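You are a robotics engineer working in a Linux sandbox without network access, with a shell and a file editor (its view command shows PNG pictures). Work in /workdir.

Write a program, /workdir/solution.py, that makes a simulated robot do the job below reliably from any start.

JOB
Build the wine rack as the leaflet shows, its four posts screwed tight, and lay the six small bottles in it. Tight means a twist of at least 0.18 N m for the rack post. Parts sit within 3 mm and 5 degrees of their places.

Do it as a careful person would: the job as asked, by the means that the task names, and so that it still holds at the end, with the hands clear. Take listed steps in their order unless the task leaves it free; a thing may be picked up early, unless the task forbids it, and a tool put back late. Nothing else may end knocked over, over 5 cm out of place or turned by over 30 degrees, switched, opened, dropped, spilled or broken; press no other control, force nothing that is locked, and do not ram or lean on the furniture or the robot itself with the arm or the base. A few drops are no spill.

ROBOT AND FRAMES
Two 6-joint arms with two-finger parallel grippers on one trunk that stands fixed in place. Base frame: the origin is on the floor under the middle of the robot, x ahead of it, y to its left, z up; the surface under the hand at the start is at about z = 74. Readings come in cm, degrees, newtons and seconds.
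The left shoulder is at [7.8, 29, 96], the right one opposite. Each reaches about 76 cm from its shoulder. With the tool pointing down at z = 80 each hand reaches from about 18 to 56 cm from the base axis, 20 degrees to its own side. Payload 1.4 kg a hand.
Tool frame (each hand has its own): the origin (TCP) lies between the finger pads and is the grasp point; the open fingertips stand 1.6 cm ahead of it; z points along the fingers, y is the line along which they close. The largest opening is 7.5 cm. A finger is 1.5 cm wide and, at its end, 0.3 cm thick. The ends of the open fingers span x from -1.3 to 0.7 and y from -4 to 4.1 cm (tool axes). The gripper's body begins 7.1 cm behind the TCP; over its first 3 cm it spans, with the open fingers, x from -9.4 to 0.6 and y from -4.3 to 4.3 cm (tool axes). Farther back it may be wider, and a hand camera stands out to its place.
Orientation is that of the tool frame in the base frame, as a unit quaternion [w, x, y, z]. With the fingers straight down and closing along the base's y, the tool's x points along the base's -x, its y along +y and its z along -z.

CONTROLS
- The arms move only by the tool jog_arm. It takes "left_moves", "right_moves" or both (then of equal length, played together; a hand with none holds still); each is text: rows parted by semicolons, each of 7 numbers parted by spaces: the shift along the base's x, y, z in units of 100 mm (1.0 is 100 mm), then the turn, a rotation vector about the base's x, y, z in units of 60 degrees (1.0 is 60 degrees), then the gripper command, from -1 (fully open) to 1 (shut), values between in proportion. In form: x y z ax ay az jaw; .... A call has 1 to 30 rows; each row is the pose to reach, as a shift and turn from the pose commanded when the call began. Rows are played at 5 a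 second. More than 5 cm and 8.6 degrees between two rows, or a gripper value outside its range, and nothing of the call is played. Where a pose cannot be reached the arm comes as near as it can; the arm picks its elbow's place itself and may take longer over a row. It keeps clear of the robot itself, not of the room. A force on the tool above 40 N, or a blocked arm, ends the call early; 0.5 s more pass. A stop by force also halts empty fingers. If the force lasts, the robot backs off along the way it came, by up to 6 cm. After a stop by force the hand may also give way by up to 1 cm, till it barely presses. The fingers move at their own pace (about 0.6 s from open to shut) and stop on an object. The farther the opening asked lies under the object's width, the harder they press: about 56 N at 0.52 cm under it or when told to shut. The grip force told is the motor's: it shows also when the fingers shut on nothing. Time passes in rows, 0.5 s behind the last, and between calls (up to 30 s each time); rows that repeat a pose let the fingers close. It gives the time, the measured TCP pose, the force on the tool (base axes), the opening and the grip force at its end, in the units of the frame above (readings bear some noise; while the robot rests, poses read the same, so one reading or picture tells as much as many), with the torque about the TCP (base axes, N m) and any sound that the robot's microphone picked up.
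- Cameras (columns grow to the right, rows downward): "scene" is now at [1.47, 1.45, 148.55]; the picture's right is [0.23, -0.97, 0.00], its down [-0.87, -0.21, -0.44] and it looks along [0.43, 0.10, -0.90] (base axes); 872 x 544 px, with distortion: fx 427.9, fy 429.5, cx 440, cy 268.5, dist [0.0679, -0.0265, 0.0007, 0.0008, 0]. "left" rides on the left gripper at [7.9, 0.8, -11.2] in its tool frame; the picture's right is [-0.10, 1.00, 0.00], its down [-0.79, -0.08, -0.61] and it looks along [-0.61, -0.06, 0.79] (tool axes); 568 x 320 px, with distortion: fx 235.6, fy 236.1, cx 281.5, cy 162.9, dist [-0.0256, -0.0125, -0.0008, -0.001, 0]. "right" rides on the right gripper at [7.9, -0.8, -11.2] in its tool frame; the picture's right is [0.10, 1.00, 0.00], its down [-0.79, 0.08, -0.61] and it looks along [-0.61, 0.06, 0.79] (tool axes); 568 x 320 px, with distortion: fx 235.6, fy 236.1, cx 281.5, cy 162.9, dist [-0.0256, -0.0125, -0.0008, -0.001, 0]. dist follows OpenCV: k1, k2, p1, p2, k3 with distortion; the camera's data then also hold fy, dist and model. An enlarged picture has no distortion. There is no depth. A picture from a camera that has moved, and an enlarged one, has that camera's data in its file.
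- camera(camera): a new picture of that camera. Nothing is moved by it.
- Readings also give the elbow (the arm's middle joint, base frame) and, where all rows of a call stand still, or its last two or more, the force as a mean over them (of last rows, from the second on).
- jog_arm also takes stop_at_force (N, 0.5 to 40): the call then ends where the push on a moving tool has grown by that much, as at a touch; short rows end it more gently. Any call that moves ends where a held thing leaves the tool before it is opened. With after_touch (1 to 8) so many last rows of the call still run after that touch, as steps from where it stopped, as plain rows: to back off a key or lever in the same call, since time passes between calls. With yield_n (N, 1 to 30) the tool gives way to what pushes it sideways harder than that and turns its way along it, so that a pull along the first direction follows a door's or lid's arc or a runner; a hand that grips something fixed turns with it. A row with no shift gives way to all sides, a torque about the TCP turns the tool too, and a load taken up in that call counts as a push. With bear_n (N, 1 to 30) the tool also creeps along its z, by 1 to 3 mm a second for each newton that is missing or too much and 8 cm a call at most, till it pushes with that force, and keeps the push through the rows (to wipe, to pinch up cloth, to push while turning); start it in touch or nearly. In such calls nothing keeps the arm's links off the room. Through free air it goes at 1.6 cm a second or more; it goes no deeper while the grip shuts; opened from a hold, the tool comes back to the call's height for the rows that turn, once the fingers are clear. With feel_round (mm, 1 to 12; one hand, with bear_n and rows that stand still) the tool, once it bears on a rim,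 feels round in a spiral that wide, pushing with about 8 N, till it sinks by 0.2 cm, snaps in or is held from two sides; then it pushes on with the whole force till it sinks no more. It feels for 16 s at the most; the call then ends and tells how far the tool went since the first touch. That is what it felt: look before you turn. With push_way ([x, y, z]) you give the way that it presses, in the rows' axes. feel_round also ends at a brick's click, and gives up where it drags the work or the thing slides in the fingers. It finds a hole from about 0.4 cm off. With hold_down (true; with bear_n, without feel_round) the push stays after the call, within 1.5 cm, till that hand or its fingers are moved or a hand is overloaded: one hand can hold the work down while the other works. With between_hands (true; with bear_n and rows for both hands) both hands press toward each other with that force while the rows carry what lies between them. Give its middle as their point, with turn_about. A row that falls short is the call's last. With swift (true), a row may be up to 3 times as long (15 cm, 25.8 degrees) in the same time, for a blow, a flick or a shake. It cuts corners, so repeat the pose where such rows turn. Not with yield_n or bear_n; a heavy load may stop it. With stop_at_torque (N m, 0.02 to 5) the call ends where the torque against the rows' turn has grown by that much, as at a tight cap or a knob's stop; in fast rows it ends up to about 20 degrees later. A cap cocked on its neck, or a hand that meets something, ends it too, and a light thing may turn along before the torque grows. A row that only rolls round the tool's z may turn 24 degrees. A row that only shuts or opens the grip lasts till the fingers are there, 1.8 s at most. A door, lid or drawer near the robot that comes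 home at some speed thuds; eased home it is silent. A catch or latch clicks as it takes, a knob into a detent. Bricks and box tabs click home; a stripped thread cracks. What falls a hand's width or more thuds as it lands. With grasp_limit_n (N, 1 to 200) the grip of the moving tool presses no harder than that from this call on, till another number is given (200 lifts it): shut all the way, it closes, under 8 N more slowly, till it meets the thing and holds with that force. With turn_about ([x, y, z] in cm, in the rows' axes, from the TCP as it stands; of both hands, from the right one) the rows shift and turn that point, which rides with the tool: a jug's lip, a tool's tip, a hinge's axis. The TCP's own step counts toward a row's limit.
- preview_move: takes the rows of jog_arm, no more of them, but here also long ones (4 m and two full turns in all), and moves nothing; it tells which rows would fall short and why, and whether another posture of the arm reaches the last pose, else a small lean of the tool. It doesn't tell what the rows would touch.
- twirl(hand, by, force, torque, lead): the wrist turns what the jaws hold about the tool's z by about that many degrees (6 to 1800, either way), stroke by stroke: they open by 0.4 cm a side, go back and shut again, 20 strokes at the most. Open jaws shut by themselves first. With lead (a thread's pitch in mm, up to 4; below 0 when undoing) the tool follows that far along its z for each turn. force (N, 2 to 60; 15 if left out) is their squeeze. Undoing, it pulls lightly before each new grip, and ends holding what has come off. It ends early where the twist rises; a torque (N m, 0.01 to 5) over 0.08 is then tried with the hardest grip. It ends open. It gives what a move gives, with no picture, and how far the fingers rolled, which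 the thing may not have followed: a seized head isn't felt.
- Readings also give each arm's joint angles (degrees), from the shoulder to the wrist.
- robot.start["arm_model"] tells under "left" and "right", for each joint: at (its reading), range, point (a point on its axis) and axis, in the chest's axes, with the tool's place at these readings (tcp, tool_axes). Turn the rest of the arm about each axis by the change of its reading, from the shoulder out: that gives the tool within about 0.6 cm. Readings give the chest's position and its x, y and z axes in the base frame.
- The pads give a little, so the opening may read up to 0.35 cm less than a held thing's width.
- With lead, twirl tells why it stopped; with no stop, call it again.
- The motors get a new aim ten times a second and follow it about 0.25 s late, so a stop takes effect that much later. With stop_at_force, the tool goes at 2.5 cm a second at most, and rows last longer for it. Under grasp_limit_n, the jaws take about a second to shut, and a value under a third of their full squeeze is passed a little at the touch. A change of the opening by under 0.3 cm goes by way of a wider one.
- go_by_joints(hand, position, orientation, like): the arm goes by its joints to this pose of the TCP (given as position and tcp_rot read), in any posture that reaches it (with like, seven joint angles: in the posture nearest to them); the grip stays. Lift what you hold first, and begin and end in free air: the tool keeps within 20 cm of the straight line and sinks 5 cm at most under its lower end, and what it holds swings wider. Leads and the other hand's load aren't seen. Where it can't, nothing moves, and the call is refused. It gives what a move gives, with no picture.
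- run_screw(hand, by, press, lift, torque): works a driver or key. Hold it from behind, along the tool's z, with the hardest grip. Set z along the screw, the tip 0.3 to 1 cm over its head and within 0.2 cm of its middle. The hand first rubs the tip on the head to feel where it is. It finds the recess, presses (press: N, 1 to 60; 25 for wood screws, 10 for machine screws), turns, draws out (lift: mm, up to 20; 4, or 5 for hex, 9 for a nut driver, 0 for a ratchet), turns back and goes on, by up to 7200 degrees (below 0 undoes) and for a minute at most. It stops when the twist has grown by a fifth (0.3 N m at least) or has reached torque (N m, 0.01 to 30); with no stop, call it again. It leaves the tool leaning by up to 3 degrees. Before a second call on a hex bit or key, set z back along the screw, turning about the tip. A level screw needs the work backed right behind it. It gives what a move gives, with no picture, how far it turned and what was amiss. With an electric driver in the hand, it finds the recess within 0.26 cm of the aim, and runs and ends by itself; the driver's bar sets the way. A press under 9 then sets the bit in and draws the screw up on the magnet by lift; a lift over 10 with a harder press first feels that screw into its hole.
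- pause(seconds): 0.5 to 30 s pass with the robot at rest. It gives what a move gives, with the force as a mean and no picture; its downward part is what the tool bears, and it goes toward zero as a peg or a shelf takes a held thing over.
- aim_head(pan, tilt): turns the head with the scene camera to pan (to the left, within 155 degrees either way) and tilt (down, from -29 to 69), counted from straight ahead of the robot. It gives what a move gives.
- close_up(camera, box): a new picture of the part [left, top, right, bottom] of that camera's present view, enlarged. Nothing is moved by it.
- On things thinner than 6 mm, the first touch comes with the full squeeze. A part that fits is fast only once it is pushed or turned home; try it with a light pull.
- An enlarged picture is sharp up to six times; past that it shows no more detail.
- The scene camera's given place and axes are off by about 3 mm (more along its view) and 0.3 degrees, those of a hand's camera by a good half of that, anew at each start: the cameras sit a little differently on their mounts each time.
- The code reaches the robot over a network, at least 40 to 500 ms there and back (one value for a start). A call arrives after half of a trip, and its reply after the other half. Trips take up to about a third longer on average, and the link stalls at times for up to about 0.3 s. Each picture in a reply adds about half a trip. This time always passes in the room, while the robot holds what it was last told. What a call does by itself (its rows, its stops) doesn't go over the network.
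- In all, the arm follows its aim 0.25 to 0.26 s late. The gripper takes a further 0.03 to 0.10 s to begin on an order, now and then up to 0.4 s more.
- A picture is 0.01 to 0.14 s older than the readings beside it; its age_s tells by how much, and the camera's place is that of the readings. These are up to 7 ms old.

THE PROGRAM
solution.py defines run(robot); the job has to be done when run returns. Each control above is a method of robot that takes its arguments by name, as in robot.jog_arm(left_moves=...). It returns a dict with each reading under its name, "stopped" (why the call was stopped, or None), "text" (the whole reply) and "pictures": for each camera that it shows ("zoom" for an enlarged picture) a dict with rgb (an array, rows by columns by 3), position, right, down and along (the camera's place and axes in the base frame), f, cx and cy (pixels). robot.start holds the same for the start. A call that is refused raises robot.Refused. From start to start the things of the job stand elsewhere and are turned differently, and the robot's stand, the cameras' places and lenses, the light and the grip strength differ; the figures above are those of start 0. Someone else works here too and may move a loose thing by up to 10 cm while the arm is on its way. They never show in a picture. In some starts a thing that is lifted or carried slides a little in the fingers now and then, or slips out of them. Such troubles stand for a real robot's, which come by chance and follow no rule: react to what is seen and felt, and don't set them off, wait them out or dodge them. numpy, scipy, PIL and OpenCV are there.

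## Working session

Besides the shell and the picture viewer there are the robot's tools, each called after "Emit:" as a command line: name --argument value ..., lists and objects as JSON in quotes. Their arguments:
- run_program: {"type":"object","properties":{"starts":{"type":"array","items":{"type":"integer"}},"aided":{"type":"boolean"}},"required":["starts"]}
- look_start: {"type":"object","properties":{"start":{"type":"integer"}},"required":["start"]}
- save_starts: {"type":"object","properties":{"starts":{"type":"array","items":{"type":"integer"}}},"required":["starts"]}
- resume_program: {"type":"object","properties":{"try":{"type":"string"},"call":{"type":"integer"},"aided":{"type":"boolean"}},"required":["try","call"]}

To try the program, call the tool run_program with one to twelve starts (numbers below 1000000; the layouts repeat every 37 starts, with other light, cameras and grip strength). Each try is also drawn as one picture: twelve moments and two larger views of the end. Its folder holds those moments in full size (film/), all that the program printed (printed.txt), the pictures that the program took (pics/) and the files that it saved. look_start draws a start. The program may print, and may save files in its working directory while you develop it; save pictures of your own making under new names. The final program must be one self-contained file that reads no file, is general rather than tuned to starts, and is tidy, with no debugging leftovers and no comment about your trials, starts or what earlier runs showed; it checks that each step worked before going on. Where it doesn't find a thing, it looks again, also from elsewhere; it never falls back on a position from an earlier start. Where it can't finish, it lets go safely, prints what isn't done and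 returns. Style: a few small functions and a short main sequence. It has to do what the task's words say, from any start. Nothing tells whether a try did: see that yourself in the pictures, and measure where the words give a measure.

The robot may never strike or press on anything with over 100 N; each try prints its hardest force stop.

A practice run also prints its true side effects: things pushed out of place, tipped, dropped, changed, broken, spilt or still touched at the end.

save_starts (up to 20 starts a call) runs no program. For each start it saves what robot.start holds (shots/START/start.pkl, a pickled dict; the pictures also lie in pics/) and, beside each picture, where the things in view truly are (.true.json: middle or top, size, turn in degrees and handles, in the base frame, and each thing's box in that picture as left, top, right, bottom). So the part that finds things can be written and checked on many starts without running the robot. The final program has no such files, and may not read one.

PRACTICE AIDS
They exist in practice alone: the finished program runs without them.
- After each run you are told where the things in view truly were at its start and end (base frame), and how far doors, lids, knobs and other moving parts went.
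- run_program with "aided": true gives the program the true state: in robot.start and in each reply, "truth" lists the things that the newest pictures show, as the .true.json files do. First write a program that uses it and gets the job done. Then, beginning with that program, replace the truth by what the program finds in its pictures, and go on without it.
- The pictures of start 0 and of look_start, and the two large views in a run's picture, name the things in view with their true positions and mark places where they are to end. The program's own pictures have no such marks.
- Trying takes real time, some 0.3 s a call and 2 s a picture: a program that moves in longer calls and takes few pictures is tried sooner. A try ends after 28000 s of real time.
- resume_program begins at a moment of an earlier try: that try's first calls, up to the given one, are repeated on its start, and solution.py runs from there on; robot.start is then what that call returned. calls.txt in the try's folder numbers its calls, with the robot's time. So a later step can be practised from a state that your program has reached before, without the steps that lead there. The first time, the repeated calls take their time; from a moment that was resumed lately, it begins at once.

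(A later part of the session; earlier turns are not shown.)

View /workdir/runs/005_start1/film.png

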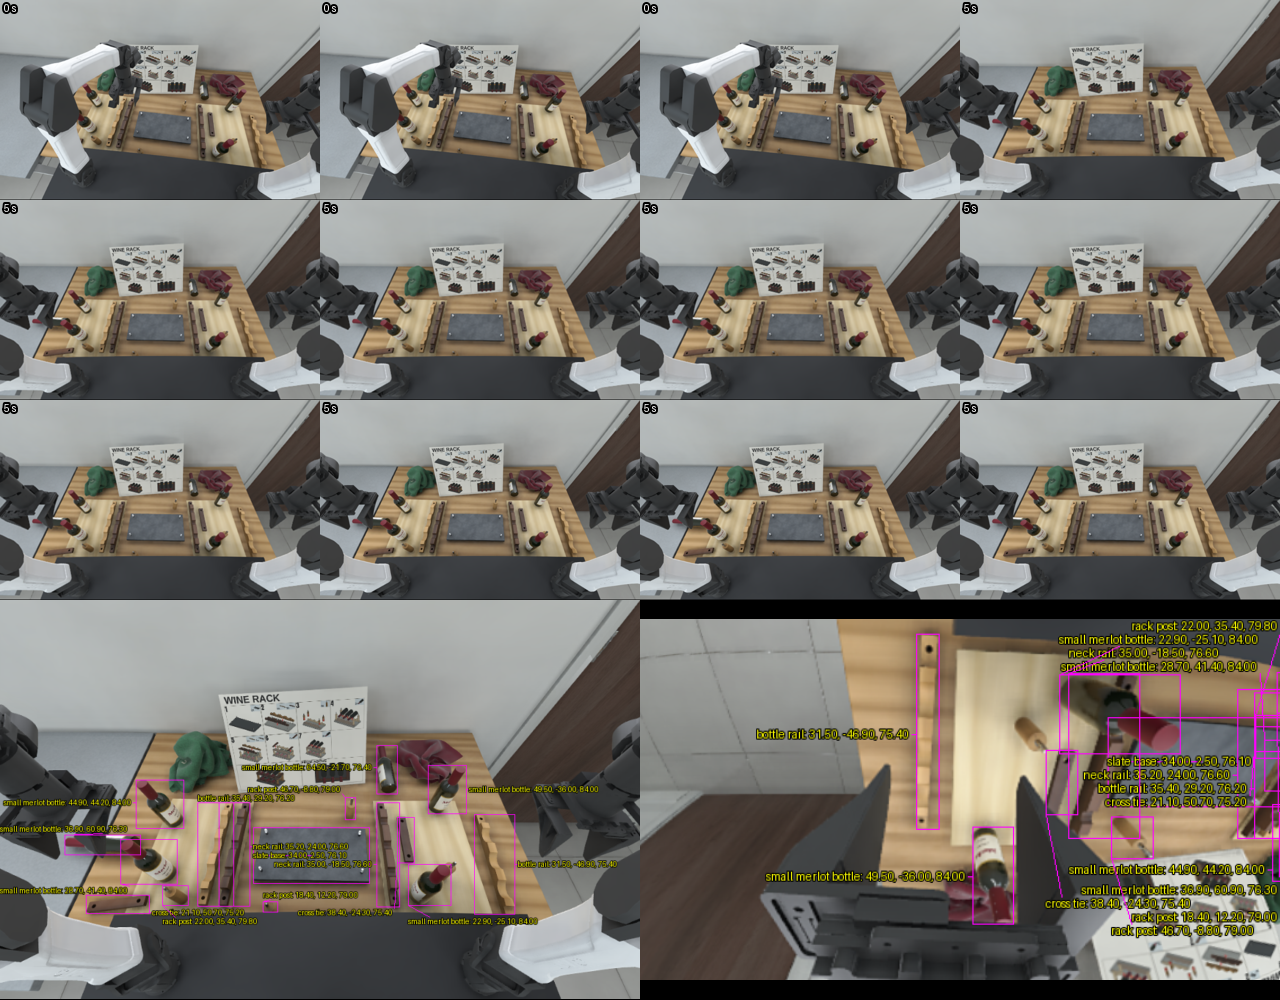

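View /workdir/runs/005_start1/pics/004_zoom.png

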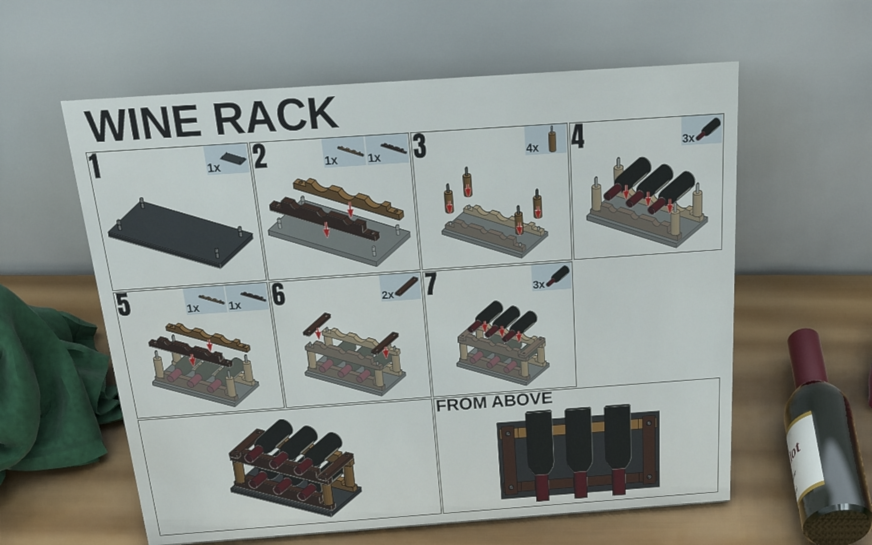

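View /workdir/runs/005_start1/pics/005_zoom.png

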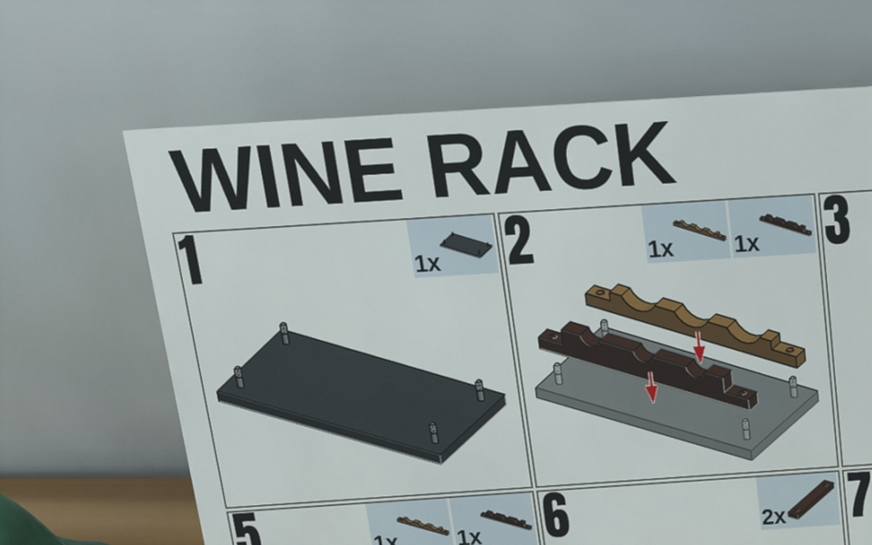

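View /workdir/runs/005_start1/pics/006_zoom.png

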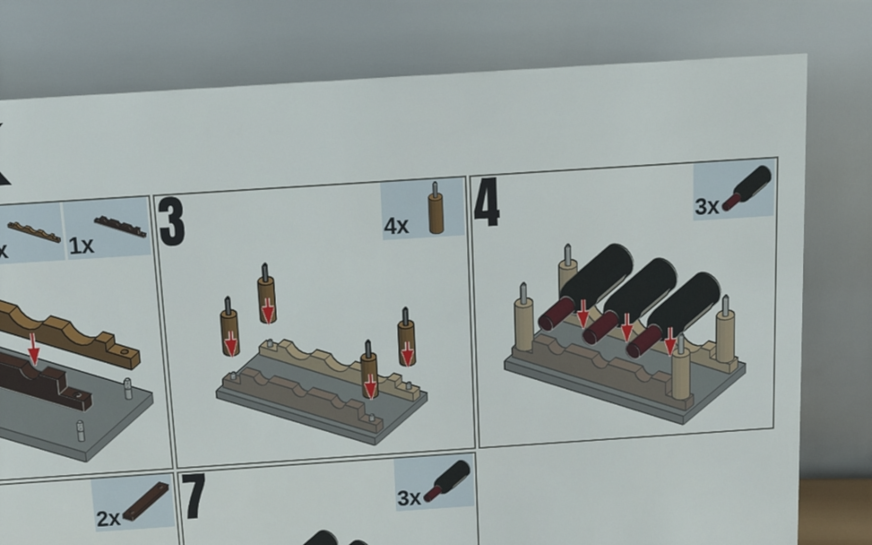

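View /workdir/runs/005_start1/pics/008_zoom.png

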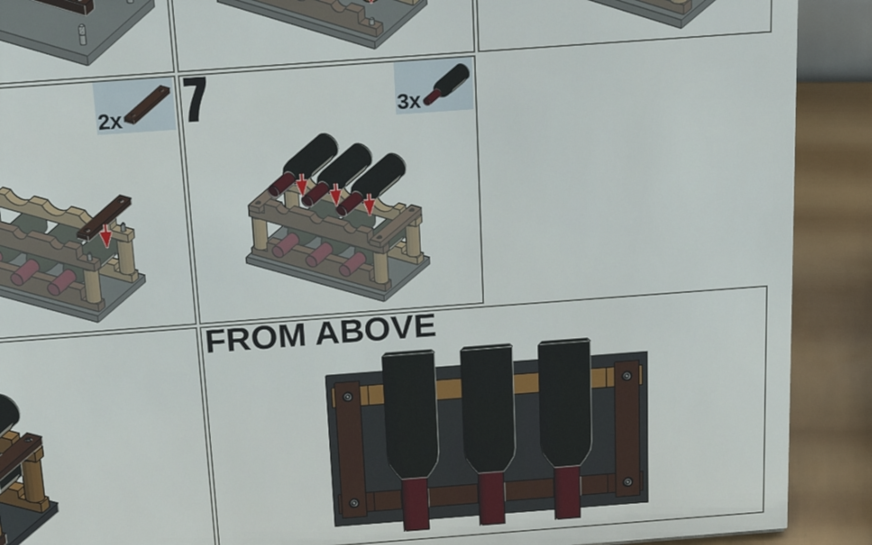

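View /workdir/runs/005_start1/pics/009_zoom.png

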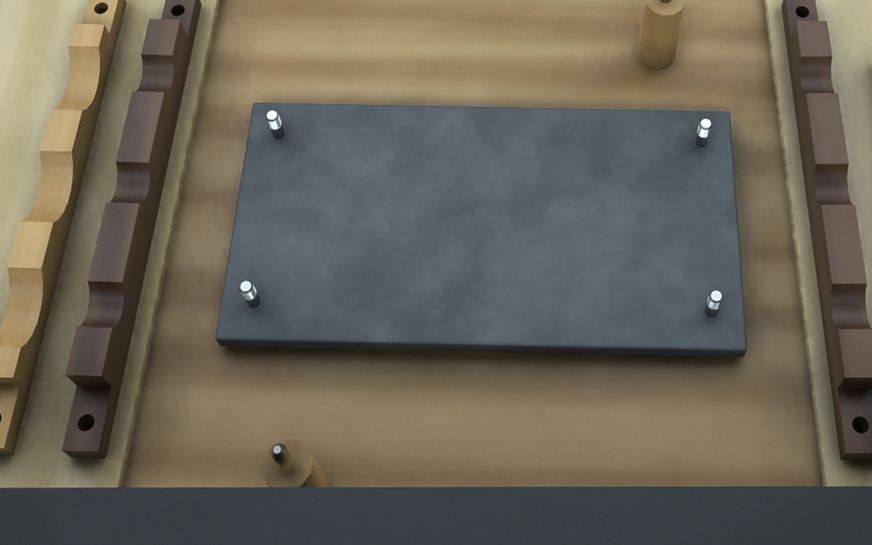

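View /workdir/runs/005_start1/pics/011_zoom.png

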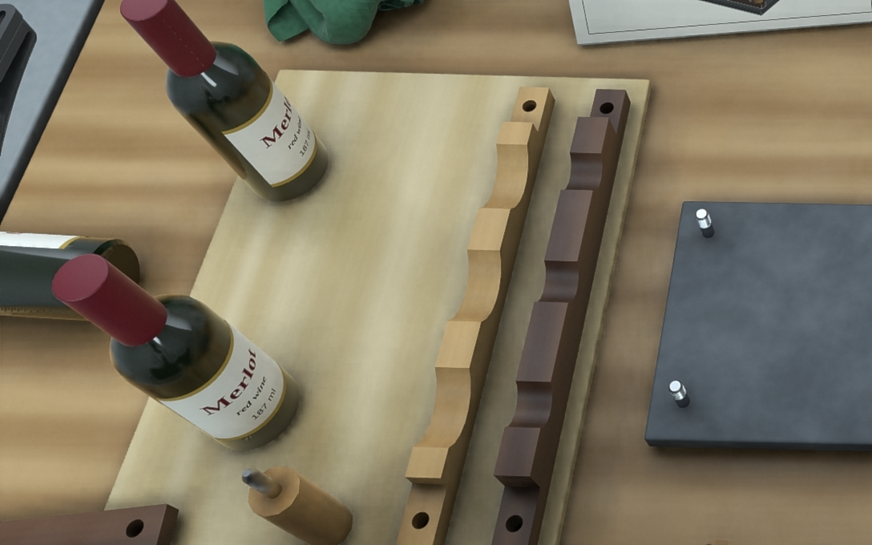

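```bash
mkdir -p /workdir/dev; cd /workdir/dev; cat > layouts.py <<'EOF'
import json,glob,numpy as np,cv2
def things(s):
    T={}
    for c in ['scene','left','right']:
        for t in json.load(open(f'/workdir/shots/{s}/pics/000_{c}.true.json'))['things']:
            T[(t['name'],tuple(t['centre']))]=t
    return list(T.values())
def draw(T,title,sc=3):
    W,H=int(160*sc),int(85*sc)
    im=np.full((H,W,3),255,np.uint8)
    P=lambda x,y:(int((80-y)*sc),int((85-x)*sc))
    for x in range(0,85,10): cv2.line(im,P(x,80),P(x,-80),(230,230,230))
    for y in range(-80,81,10): cv2.line(im,P(0,y),P(85,y),(230,230,230))
    for sy in (30,-30):
        cv2.circle(im,P(6,sy),4,(0,0,0),-1)
        cv2.circle(im,P(6,sy),int(55*sc),(200,200,255),1)
    col={'slate base':(90,90,90),'neck rail':(40,40,120),'bottle rail':(40,160,220),'cross tie':(120,40,120),'rack post':(0,120,255),'small merlot bottle':(0,110,0)}
    for t in T:
        x,y,z=t['centre'];a=np.radians(t['yaw']);c=col.get(t['name'],(255,0,0))
        u=np.array([np.cos(a),np.sin(a)]);v=np.array([-u[1],u[0]])
        sx,sy,sz=t['size']
        if 'bottle' in t['name'] and 'rail' not in t['name'] or 'post' in t['name']:
            if t['tilt']<45: cv2.circle(im,P(x,y),int(sx/2*sc),c,-1);continue
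            sx,sy=sx,sz; 
        pts=[P(*(np.array([x,y])+i*u*sx/2+j*v*sy/2)) for i,j in((1,1),(1,-1),(-1,-1),(-1,1))]
        cv2.fillPoly(im,[np.array(pts)],c)
        if t['tilt']>2: cv2.putText(im,str(t['tilt']),P(x,y),0,0.4,(0,0,255))
    cv2.putText(im,title,(5,15),0,0.5,(0,0,0))
    cv2.rectangle(im,(0,0),(W-1,H-1),(0,0,0))
    return im
if __name__=='__main__':
    ims=[draw(things(s),str(s)) for s in range(37) if s!=29]
    for k in range(3):
        g=ims[k*12:k*12+12]
        cv2.imwrite(f'lay{k}.png',np.vstack([np.hstack(g[i*3:i*3+3]) for i in range(4)]))
    for s in range(37):
        if s==29: continue
        T=things(s)
        print(s,[(t['centre'],t['yaw']) for t in T if t['name']=='slate base'],[(t['name'][:9],t['tilt']) for t in T if t['tilt']>0], set(t['name'] for t in T)-{'slate base','neck rail','bottle rail','cross tie','rack post','small merlot bottle'})
EOF
python3 layouts.py
```

```text
0 [([40.8, 2.2, 76.1], -86.0)] [('small mer', 90)] set()
1 [([34.0, 2.5, 76.1], -91.0)] [('cross tie', 5), ('small mer', 91), ('small mer', 91)] set()
2 [([45.0, -9.9, 76.1], 167.0)] [('small mer', 91), ('small mer', 91)] set()
3 [([38.0, -12.1, 76.1], -88.0)] [('small mer', 91), ('small mer', 88)] set()
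4 [([43.7, -3.5, 76.1], 44.0)] [] set()
5 [([37.5, -12.5, 76.1], -90.0)] [] set()
6 [([45.2, 3.3, 76.1], -93.0)] [] set()
7 [([49.7, -2.1, 76.1], -96.0)] [('small mer', 91)] set()
8 [([37.5, -2.5, 76.1], -90.0)] [('small mer', 91)] set()
9 [([37.9, 3.1, 76.1], 168.0)] [('cross tie', 4), ('small mer', 91), ('small mer', 91)] set()
10 [([34.9, -7.5, 76.1], -91.0)] [('cross tie', 6)] set()
11 [([42.5, 2.5, 76.1], -90.0)] [('small mer', 91), ('small mer', 91)] set()
12 [([47.1, -5.4, 76.1], -91.0)] [('small mer', 91)] set()
13 [([39.4, -2.6, 76.1], 85.0)] [] set()
14 [([34.2, -18.5, 76.1], 0.0)] [('neck rail', 3), ('small mer', 91), ('small mer', 91), ('small mer', 88), ('rack post', 90)] set()
15 [([39.2, -2.1, 76.1], -87.0)] [] set()
16 [([37.2, 1.3, 76.1], -91.0)] [] set()
17 [([34.8, -3.7, 76.1], -175.0)] [('small mer', 91), ('small mer', 91)] set()
18 [([40.0, 1.9, 76.1], -81.0)] [] set()
19 [([41.9, 7.0, 76.1], 175.0)] [('small mer', 91), ('small mer', 91), ('small mer', 91)] set()
20 [([46.8, -11.8, 76.1], -85.0)] [('small mer', 91)] set()
21 [([50.3, -4.0, 76.1], -89.0)] [('small mer', 91)] set()
22 [([54.9, -2.7, 76.1], -90.0)] [] set()
23 [([38.5, -3.5, 76.1], 179.0)] [('small mer', 91)] set()
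24 [([52.8, -7.7, 76.1], -95.0)] [] set()
25 [([46.8, 3.2, 76.1], -91.0)] [('small mer', 88), ('rack post', 90)] set()
26 [([37.5, -2.5, 76.1], -90.0)] [('small mer', 91), ('rack post', 90), ('rack post', 90)] set()
27 [([40.1, -9.1, 76.1], 90.0)] [('small mer', 91), ('small mer', 91)] set()
28 [([56.7, 1.6, 76.1], 90.0)] [('cross tie', 7)] set()
30 [([47.5, -7.5, 76.1], -90.0)] [('small mer', 91)] set()
31 [([42.5, 2.5, 76.1], -90.0)] [('cross tie', 4), ('small mer', 91), ('small mer', 91)] set()
32 [([42.2, 1.2, 76.1], -93.0)] [] set()
33 [([40.6, -8.7, 76.1], -92.0)] [('small mer', 91)] set()
34 [([45.4, 7.1, 76.1], 175.0)] [] set()
35 [([40.2, -13.1, 76.1], -95.0)] [('small mer', 88)] set()
36 [([45.3, -7.8, 76.1], -89.0)] [] set()
```

View /workdir/dev/lay0.png

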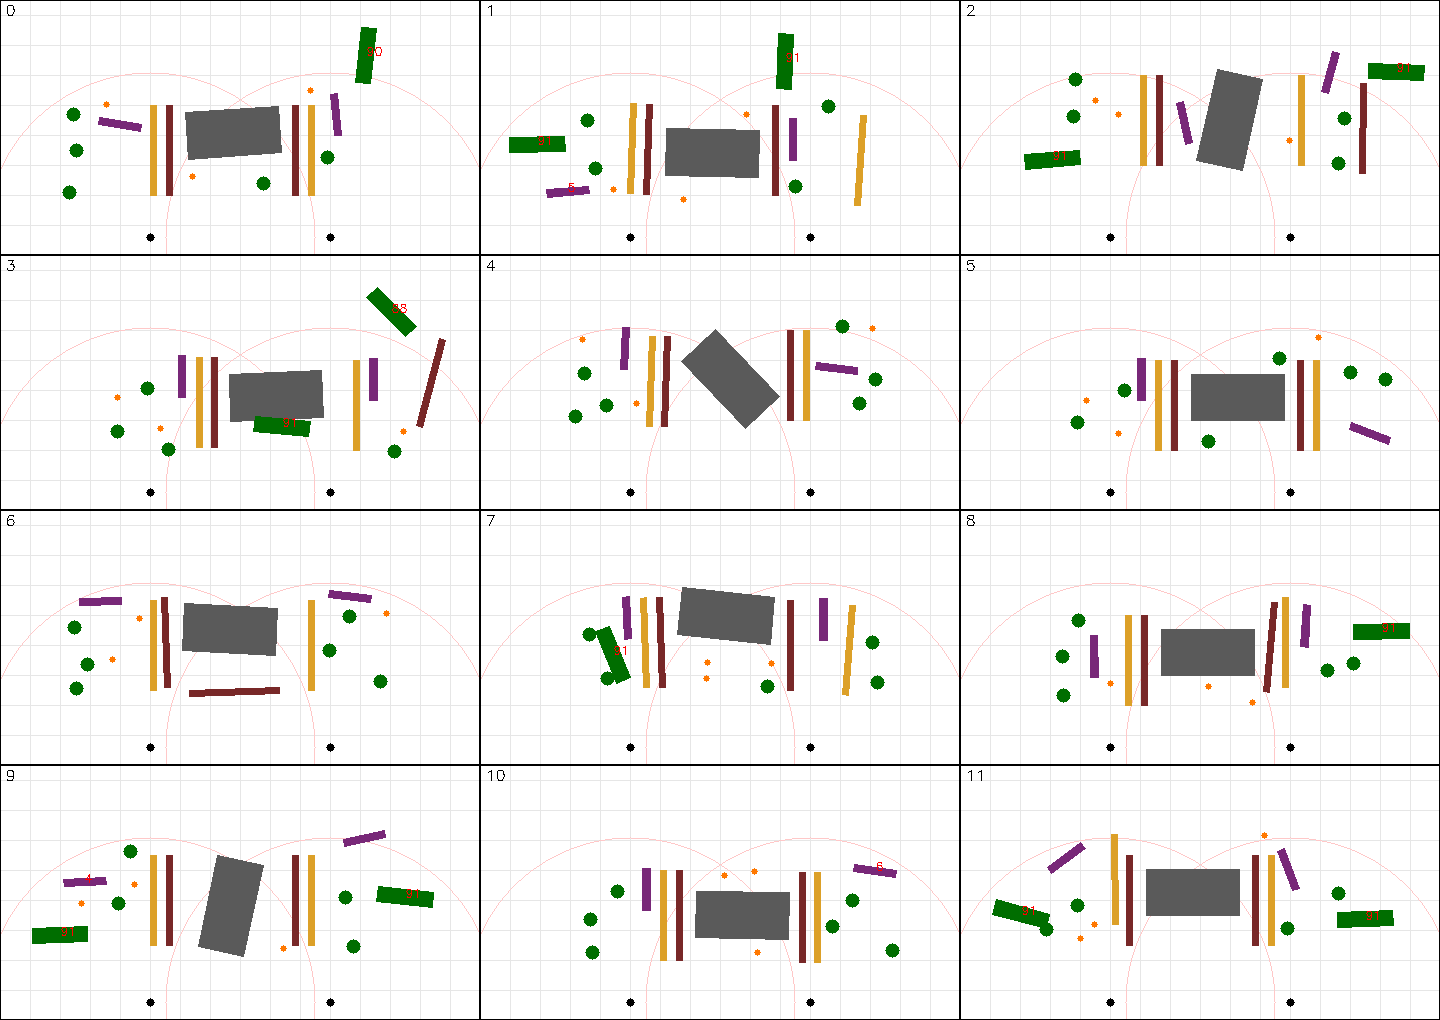

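View /workdir/dev/lay1.png

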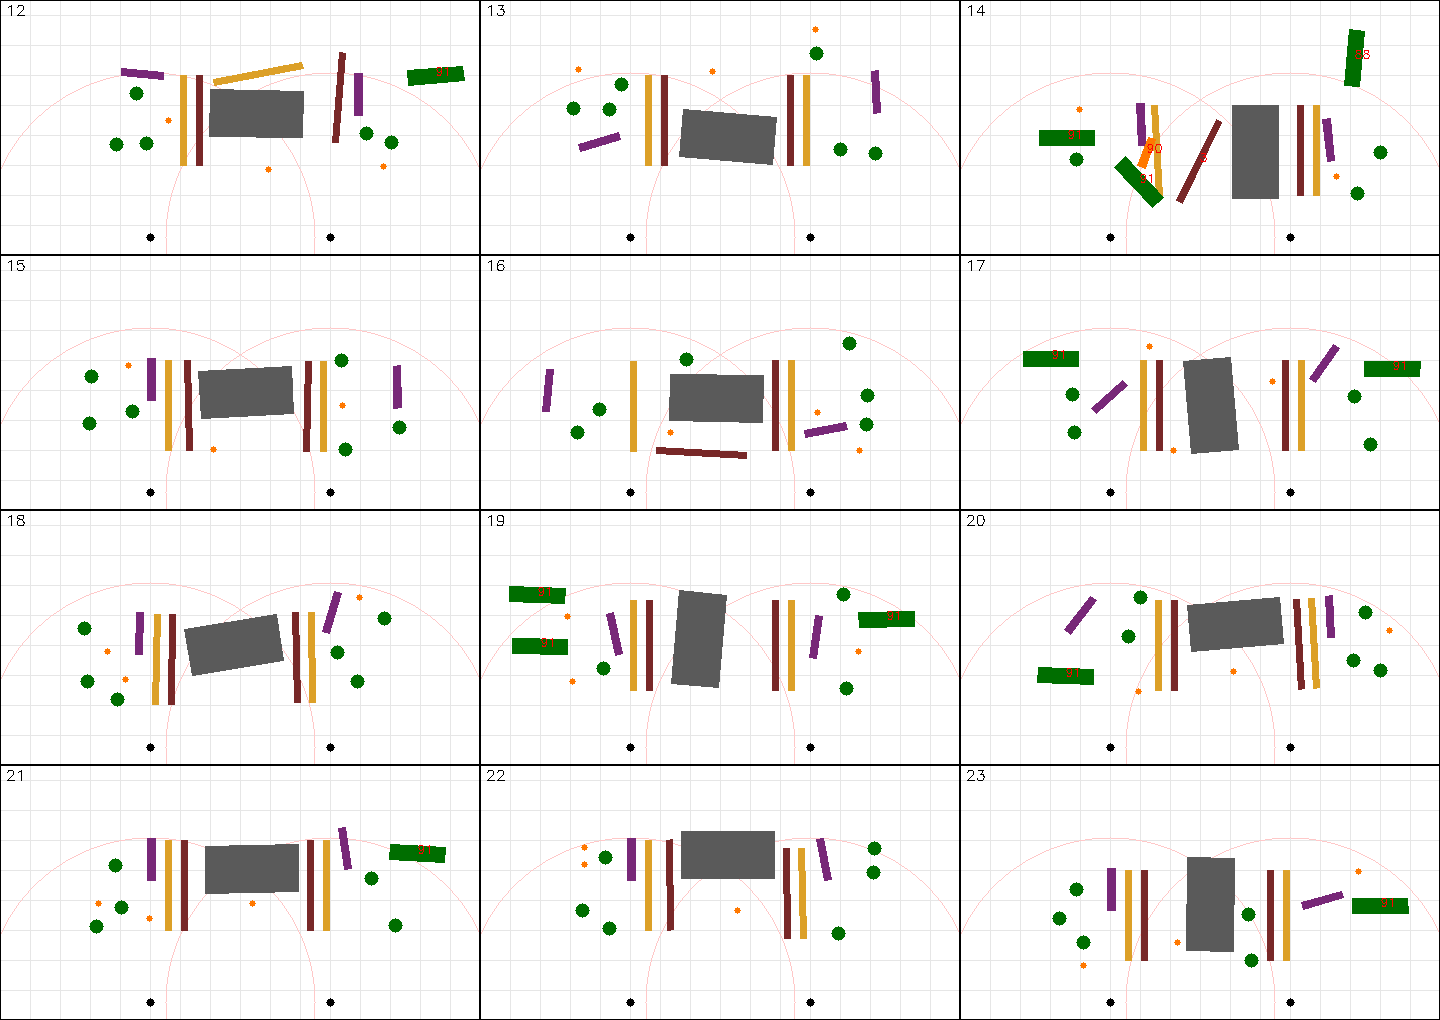

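View /workdir/dev/lay2.png

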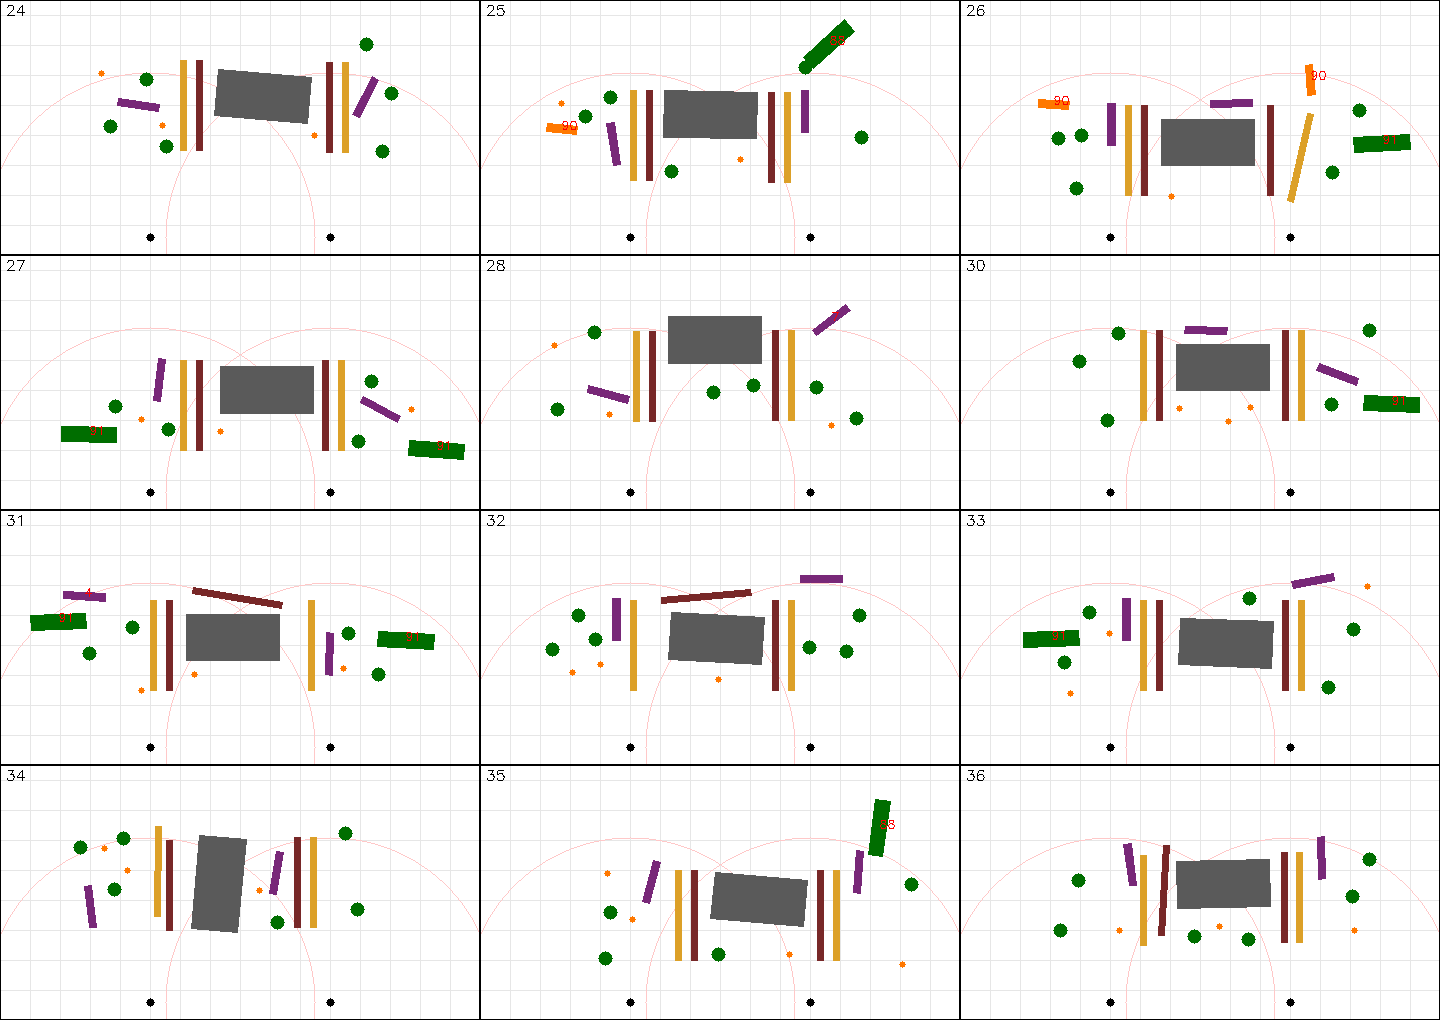

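```bash
cd /workdir/dev; python3 - <<'EOF'
import cv2,numpy as np
S=[s for s in range(37) if s!=29]
ims=[cv2.resize(cv2.imread(f'../shots/{s}/pics/000_scene.png'),(436,272),interpolation=cv2.INTER_AREA) for s in S]
for im,s in zip(ims,S): cv2.putText(im,str(s),(5,20),0,0.7,(0,0,255),2)
cv2.imwrite('m0.png',np.vstack([np.hstack(ims[i*4:i*4+4]) for i in range(4)]))
cv2.imwrite('m1.png',np.vstack([np.hstack(ims[16+i*4:16+i*4+4]) for i in range(5)]))
import pickle
for s in S[:12]:
    d=pickle.load(open(f'../shots/{s}/start.pkl','rb'))
    p=d['pictures']
    print(s,d['left_position'],d['right_position'],d['head pan, tilt'],p['scene']['position'],p['scene']['f'],p['scene']['dist'],p['left']['f'],p['left']['cx'],d['chest position'])
EOF
```

```text
0 [30.29, 14.53, 95.91] [30.96, -12.15, 96.05] [13.4, 63.6] [  1.47   1.45 148.55] 427.9 [ 0.0679 -0.0265  0.0007  0.0008  0.    ] 235.6 281.5 [0.01, -0.01, 96.0]
1 [34.71, 19.15, 95.95] [27.67, -43.82, 95.71] [6.0, 56.0] [  2.47   0.74 149.44] 378.3 [ 0.0679 -0.0265  0.0007  0.0008  0.    ] 235.6 281.5 [0.0, -0.01, 96.01]
2 [27.16, 0.63, 98.29] [28.82, -27.14, 100.47] [2.5, 55.7] [  2.53   0.31 149.47] 374.0 [ 0.0679 -0.0265  0.0007  0.0008  0.    ] 235.6 281.5 [-0.0, 0.0, 96.0]
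3 [30.55, 37.12, 95.79] [39.84, -30.62, 95.91] [-8.7, 68.3] [  0.98  -0.85 148.06] 360.4 [ 0.0679 -0.0265  0.0007  0.0008  0.    ] 235.6 281.5 [0.0, -0.01, 96.0]
4 [28.62, 42.76, 98.08] [33.52, -25.38, 98.52] [2.0, 50.7] [  3.03   0.27 150.12] 350.5 [ 0.0679 -0.0265  0.0007  0.0008  0.    ] 235.6 281.5 [0.01, -0.0, 96.01]
5 [30.76, 36.76, 95.85] [28.03, -28.02, 100.63] [-4.3, 62.0] [  1.81  -0.48 148.72] 419.6 [ 0.0679 -0.0265  0.0007  0.0008  0.    ] 235.6 281.5 [0.0, 0.0, 95.99]
6 [27.31, 44.55, 99.23] [24.75, -47.59, 101.69] [4.8, 60.6] [  1.97   0.54 148.89] 378.8 [ 0.0679 -0.0265  0.0007  0.0008  0.    ] 235.6 281.5 [0.0, 0.01, 95.98]
7 [26.12, 7.95, 98.77] [36.59, -24.03, 96.01] [-6.6, 61.2] [  1.88  -0.75 148.82] 444.1 [ 0.0679 -0.0265  0.0007  0.0008  0.    ] 235.6 281.5 [-0.01, -0.01, 95.99]
8 [26.39, 7.63, 101.62] [30.48, -13.48, 101.32] [-0.3, 62.9] [ 1.7200e+00 -3.0000e-02  1.4862e+02] 375.0 [ 0.0679 -0.0265  0.0007  0.0008  0.    ] 235.6 281.5 [0.01, -0.01, 95.99]
9 [25.92, 46.58, 95.65] [26.44, -45.89, 95.71] [-4.2, 53.5] [  2.74  -0.54 149.75] 363.9 [ 0.0679 -0.0265  0.0007  0.0008  0.    ] 235.6 281.5 [-0.0, -0.01, 95.99]
10 [32.23, 9.62, 95.91] [31.21, -24.28, 95.84] [-8.5, 66.0] [  1.27  -0.88 148.3 ] 335.8 [ 0.0679 -0.0265  0.0007  0.0008  0.    ] 235.6 281.5 [0.02, -0.0, 95.98]
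11 [28.79, 17.28, 101.24] [32.15, -10.41, 95.87] [3.8, 59.8] [  2.07   0.45 148.98] 349.1 [ 0.0679 -0.0265  0.0007  0.0008  0.    ] 235.6 281.5 [-0.01, 0.01, 96.01]
```

View /workdir/dev/m0.png

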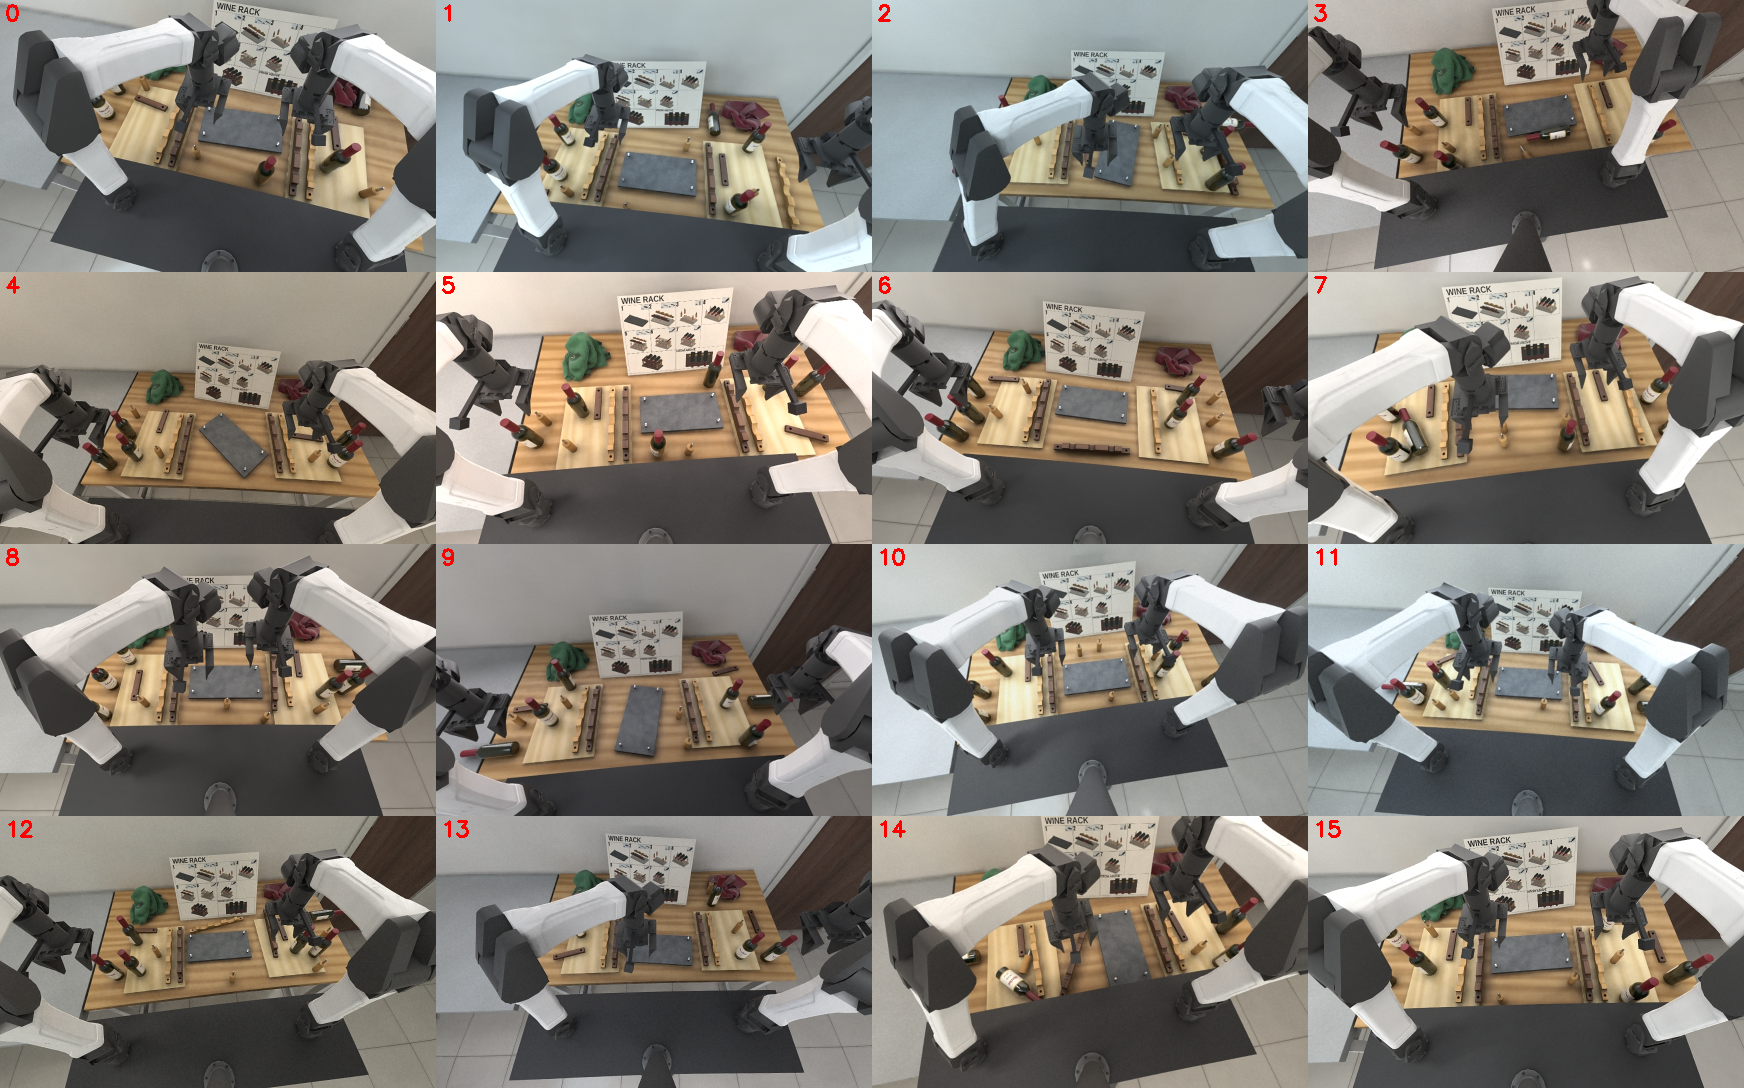

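```bash
cd /workdir/dev; cat > kin0.py <<'EOF'
import pickle,numpy as np
from scipy.spatial.transform import Rotation as Ro
np.set_printoptions(precision=3,suppress=True,linewidth=160)
def fk(m,q):
    R=np.eye(3);t=np.zeros(3);pts=[];axs=[]
    for i in range(7):
        a=np.array(m['axis'][i]);p=np.array(m['point'][i])
        if not a.any(): continue
        a=a/np.linalg.norm(a)
        pts.append(R@p+t);axs.append(R@a)
        r=Ro.from_rotvec(a*np.radians(q[i]-m['at'][i])).as_matrix()
        t=t+R@(p-r@p);R=R@r
    return R@np.array(m['tcp'])+t,R@np.array(m['tool_axes']).T,np.array(pts),np.array(axs)
for s in [0,1,2]:
    d=pickle.load(open(f'../shots/{s}/start.pkl','rb'))
    for h in ['left','right']:
        m=d['arm_model'][h]
        p,R,pts,axs=fk(m,[0,0,0,90,0,90,0])
        print(s,h,p);print(np.hstack([pts,axs]));print(R)
        if s>0:break
    print(d['pictures']['left']['position'],d['left_position'])
    for h in ['left','right']:
        w,x,y,z=d[h+'_tcp_rot'];R=Ro.from_quat([x,y,z,w]).as_matrix();c=d['pictures'][h]
        print(R.T@(c['position']-d[h+'_position']),R.T@c['right'],R.T@c['down'],R.T@c['along'])
EOF
python3 kin0.py
```

```text
0 left [56.53  30.005 28.013]
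[[ 6.    30.    -4.09   0.     0.    -1.   ]
 [ 8.001 29.995  0.     0.     1.     0.   ]
 [ 7.991 29.999 26.403  0.     1.     0.   ]
 [32.494 29.991 32.407  0.     1.     0.   ]
 [39.895 29.996 36.36  -0.    -0.     1.   ]
 [43.425 29.998 32.415 -1.    -0.    -0.   ]]
[[ 0. -0.  1.]
 [-0.  1.  0.]
 [-1. -0.  0.]]
0 right [ 56.531 -29.999  27.998]
[[  6.    -30.     -4.09    0.      0.      1.   ]
 [  8.005 -29.996   0.     -0.      1.      0.   ]
 [  8.002 -29.997  26.396  -0.      1.      0.   ]
 [ 32.497 -29.997  32.397  -0.      1.     -0.   ]
 [ 39.898 -29.996  36.348  -0.     -0.     -1.   ]
 [ 43.429 -29.996  32.402   1.      0.     -0.   ]]
[[-0. -0.  1.]
 [ 0.  1.  0.]
 [-1. -0. -0.]]
[ 22.23  15.37 107.05] [30.29, 14.53, 95.91]
[  7.895   0.764 -11.263] [-0.097  0.995 -0.   ] [-0.787 -0.077 -0.613] [-0.61  -0.059  0.79 ]
[  7.893  -0.858 -11.226] [ 0.098  0.995 -0.001] [-0.787  0.077 -0.612] [-0.609  0.06   0.791]
1 left [56.532 30.002 27.995]
[[ 6.    30.    -4.09   0.     0.    -1.   ]
 [ 8.002 30.001  0.    -0.     1.     0.   ]
 [ 7.995 29.997 26.403 -0.     1.    -0.   ]
 [32.502 30.001 32.394 -0.     1.    -0.   ]
 [39.895 29.998 36.344  0.     0.     1.   ]
 [43.423 30.    32.391 -1.     0.     0.   ]]
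[[-0.  0.  1.]
 [-0.  1. -0.]
 [-1. -0. -0.]]
[ 26.57  20.01 107.02] [34.71, 19.15, 95.95]
[  7.992   0.779 -11.183] [-0.099  0.995 -0.003] [-0.788 -0.08  -0.611] [-0.608 -0.058  0.792]
[  7.904  -0.833 -11.238] [ 0.098  0.995 -0.002] [-0.788  0.076 -0.611] [-0.608  0.061  0.792]
2 left [56.528 30.    27.99 ]
[[ 6.    30.    -4.09   0.     0.    -1.   ]
 [ 7.998 30.    -0.    -0.     1.     0.   ]
 [ 7.998 30.    26.395 -0.     1.    -0.   ]
 [32.502 29.993 32.395 -0.     1.    -0.   ]
 [39.901 30.001 36.342 -0.    -0.     1.   ]
 [43.426 30.003 32.391 -1.    -0.    -0.   ]]
[[-0. -0.  1.]
 [-0.  1.  0.]
 [-1.  0.  0.]]
[ 19.25   1.84 109.53] [27.16, 0.63, 98.29]
[  7.881   0.768 -11.299] [-0.098  0.995 -0.   ] [-0.787 -0.078 -0.612] [-0.609 -0.06   0.791]
[  7.923  -0.772 -11.226] [0.095 0.995 0.   ] [-0.787  0.075 -0.613] [-0.61   0.058  0.79 ]
```

```bash
cd /workdir/dev; cat > kin.py <<'EOF'
import numpy as np
from scipy.spatial.transform import Rotation as Ro
np.set_printoptions(precision=3,suppress=True,linewidth=160)
SIDE={'left':1,'right':-1}
R0=np.array([[0,0,1.],[0,1,0],[-1,0,0]])
LO=np.array([-148,-88,2,-88,2,-118.]);HI=np.array([173,118,175,88,178,118.])
WT=np.array([4.4,0,16.63]);L1=26.4;L2=np.hypot(24.5,6);A2=np.arctan2(6,24.5)
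def rot(v): return Ro.from_rotvec(v).as_matrix()
def rx(a): return rot([np.radians(a),0,0])
def ry(a): return rot([0,np.radians(a),0])
def rz(a): return rot([0,0,np.radians(a)])
def rv(R): return np.degrees(Ro.from_matrix(R).as_rotvec())
def fk(hand,q):
    s=SIDE[hand];Y=rz(-s*q[0]);p=np.array([6,30*s,96.])+Y@[2,0,0]
    e=p+Y@ry(q[1])@[0,0,L1];j4=e+Y@ry(q[1]+q[2]-90)@[24.5,0,6]
    P=Y@ry(q[1]+q[2]-90+q[3]);w=j4+P@[7.4,0,0]
    R=P@rz(s*(q[4]-90))@rx(-s*q[5])@R0
    return w+R@WT,R
def ik(hand,p,R):
    s=SIDE[hand];p=np.asarray(p,float)
    w=p-R@WT-[6,30*s,96]
    yaw=np.arctan2(w[...,1],w[...,0]);c,n=np.cos(yaw),np.sin(yaw)
    M=R@R0.T
    m0=c[...,None]*M[...,0,:]+n[...,None]*M[...,1,:];m1=-n[...,None]*M[...,0,:]+c[...,None]*M[...,1,:];m2=M[...,2,:]
    phi=np.arctan2(-m2[...,0],m0[...,0]);beta=np.arcsin(np.clip(m1[...,0],-1,1));gam=np.arctan2(-m1[...,2],m1[...,1])
    r=np.hypot(w[...,0],w[...,1])-7.4*np.cos(phi)-2;z=w[...,2]+7.4*np.sin(phi)
    d=np.hypot(r,z)
    bend=np.arccos(np.clip((d*d-L1*L1-L2*L2)/(2*L1*L2),-1,1))
    q2=np.arctan2(r,z)-np.arctan2(L2*np.sin(bend),L1+L2*np.cos(bend))
    q3=bend+A2
    q=np.degrees(np.stack([-s*yaw,q2,q3,phi-q2-q3+np.pi/2,s*beta+np.pi/2,-s*gam],-1))
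    margin=np.minimum(np.minimum(q-LO,HI-q).min(-1),(L1+L2-d)*5)
    return q,margin
DOWN=np.diag([-1,1,-1.])
def quat2R(q): return Ro.from_quat([q[1],q[2],q[3],q[0]]).as_matrix()
def R2quat(R):
    x,y,z,w=Ro.from_matrix(R).as_quat();return [w,x,y,z]
def pose(r,h): return np.array(r[h+'_position']),quat2R(r[h+'_tcp_rot'])
def joints(r,h): return np.delete(r[h+'_joint angles'],2)
if __name__=='__main__':
    import pickle
    for s in range(4):
        d=pickle.load(open(f'../shots/{s}/start.pkl','rb'))
        for h in SIDE:
            p,R=pose(d,h);q=joints(d,h);p2,R2=fk(h,q)
            print(p2-p,rv(R2@R.T),ik(h,p,R)[0]-q)
    # reach with a vertical tool
    for z in (76,80,84,88,92,96,100,104):
      out=[]
      for psi in (0,45,90,110):
        rs=[r for r in np.arange(5,70,.5) if ik('left',[6+r,30,z],rz(psi)@DOWN)[1]>2]
        out.append((psi,min(rs),max(rs)) if rs else None)
      print(z,[tuple(map(float,o)) if o else None for o in out])
    for tilt in (10,20,30,45):
        out=[]
        for z in (76,82,88,95,102):
            rs=[r for r in np.arange(5,80,.5) if ik('left',[6+r,30,z],ry(-tilt)@DOWN)[1]>2]
            out.append((z,float(min(rs)),float(max(rs))))
        print(tilt,out)
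EOF
python3 kin.py
```

```text
[-0.015 -0.017  0.008] [0.074 0.008 0.036] [-0.066 -0.025  0.047 -0.066 -0.063 -0.102]
[-0.031 -0.    -0.005] [0.064 0.15  0.052] [ 0.032 -0.037  0.009 -0.069  0.133  0.082]
[-0.016 -0.013 -0.022] [ 0.069  0.043 -0.125] [-0.069 -0.044 -0.    -0.019 -0.052  0.057]
[-0.003 -0.033  0.019] [-0.025 -0.024  0.03 ] [ 0.047  0.011  0.037 -0.013 -0.013  0.078]
[ 0.016  0.035 -0.007] [0.111 0.098 0.006] [ 0.053 -0.112  0.131 -0.168  0.002  0.047]
[ 0.006  0.031 -0.008] [ 0.076  0.058 -0.053] [-0.005 -0.061  0.032 -0.021  0.081 -0.06 ]
[0.023 0.021 0.04 ] [ 0.068 -0.104 -0.046] [-0.001  0.059  0.046  0.013 -0.044  0.043]
[0.012 0.003 0.013] [ 0.039 -0.015  0.051] [ 0.007 -0.014  0.052 -0.023  0.04   0.057]
76 [(0.0, 6.5, 48.5), (45.0, 7.0, 49.5), (90.0, 9.5, 52.5), (110.0, 11.5, 54.0)]
80 [(0.0, 5.0, 48.0), (45.0, 5.0, 49.0), (90.0, 5.5, 52.0), (110.0, 7.0, 53.5)]
84 [(0.0, 5.0, 47.0), (45.0, 5.0, 48.5), (90.0, 5.0, 51.5), (110.0, 5.0, 53.0)]
88 [(0.0, 5.0, 46.0), (45.0, 5.0, 47.0), (90.0, 5.0, 50.0), (110.0, 5.0, 51.5)]
92 [(0.0, 5.0, 43.5), (45.0, 5.0, 44.5), (90.0, 5.0, 47.5), (110.0, 5.5, 49.0)]
96 [(0.0, 5.0, 39.5), (45.0, 6.0, 41.0), (90.0, 8.5, 44.0), (110.0, 10.0, 45.5)]
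100 [(0.0, 11.0, 33.5), (45.0, 12.0, 35.0), (90.0, 15.0, 38.0), (110.0, 16.5, 39.5)]
104 [None, None, None, None]
10 [(76, 10.5, 52.5), (82, 5.0, 51.5), (88, 5.0, 50.0), (95, 5.0, 47.0), (102, 11.0, 40.0)]
20 [(76, 15.0, 57.0), (82, 5.0, 56.0), (88, 5.0, 54.5), (95, 5.0, 51.5), (102, 8.5, 47.5)]
30 [(76, 19.5, 61.0), (82, 13.0, 60.5), (88, 5.5, 59.0), (95, 5.0, 56.0), (102, 7.0, 52.0)]
45 [(76, 25.5, 67.0), (82, 23.0, 66.5), (88, 13.0, 65.5), (95, 9.0, 63.0), (102, 9.0, 59.5)]
```

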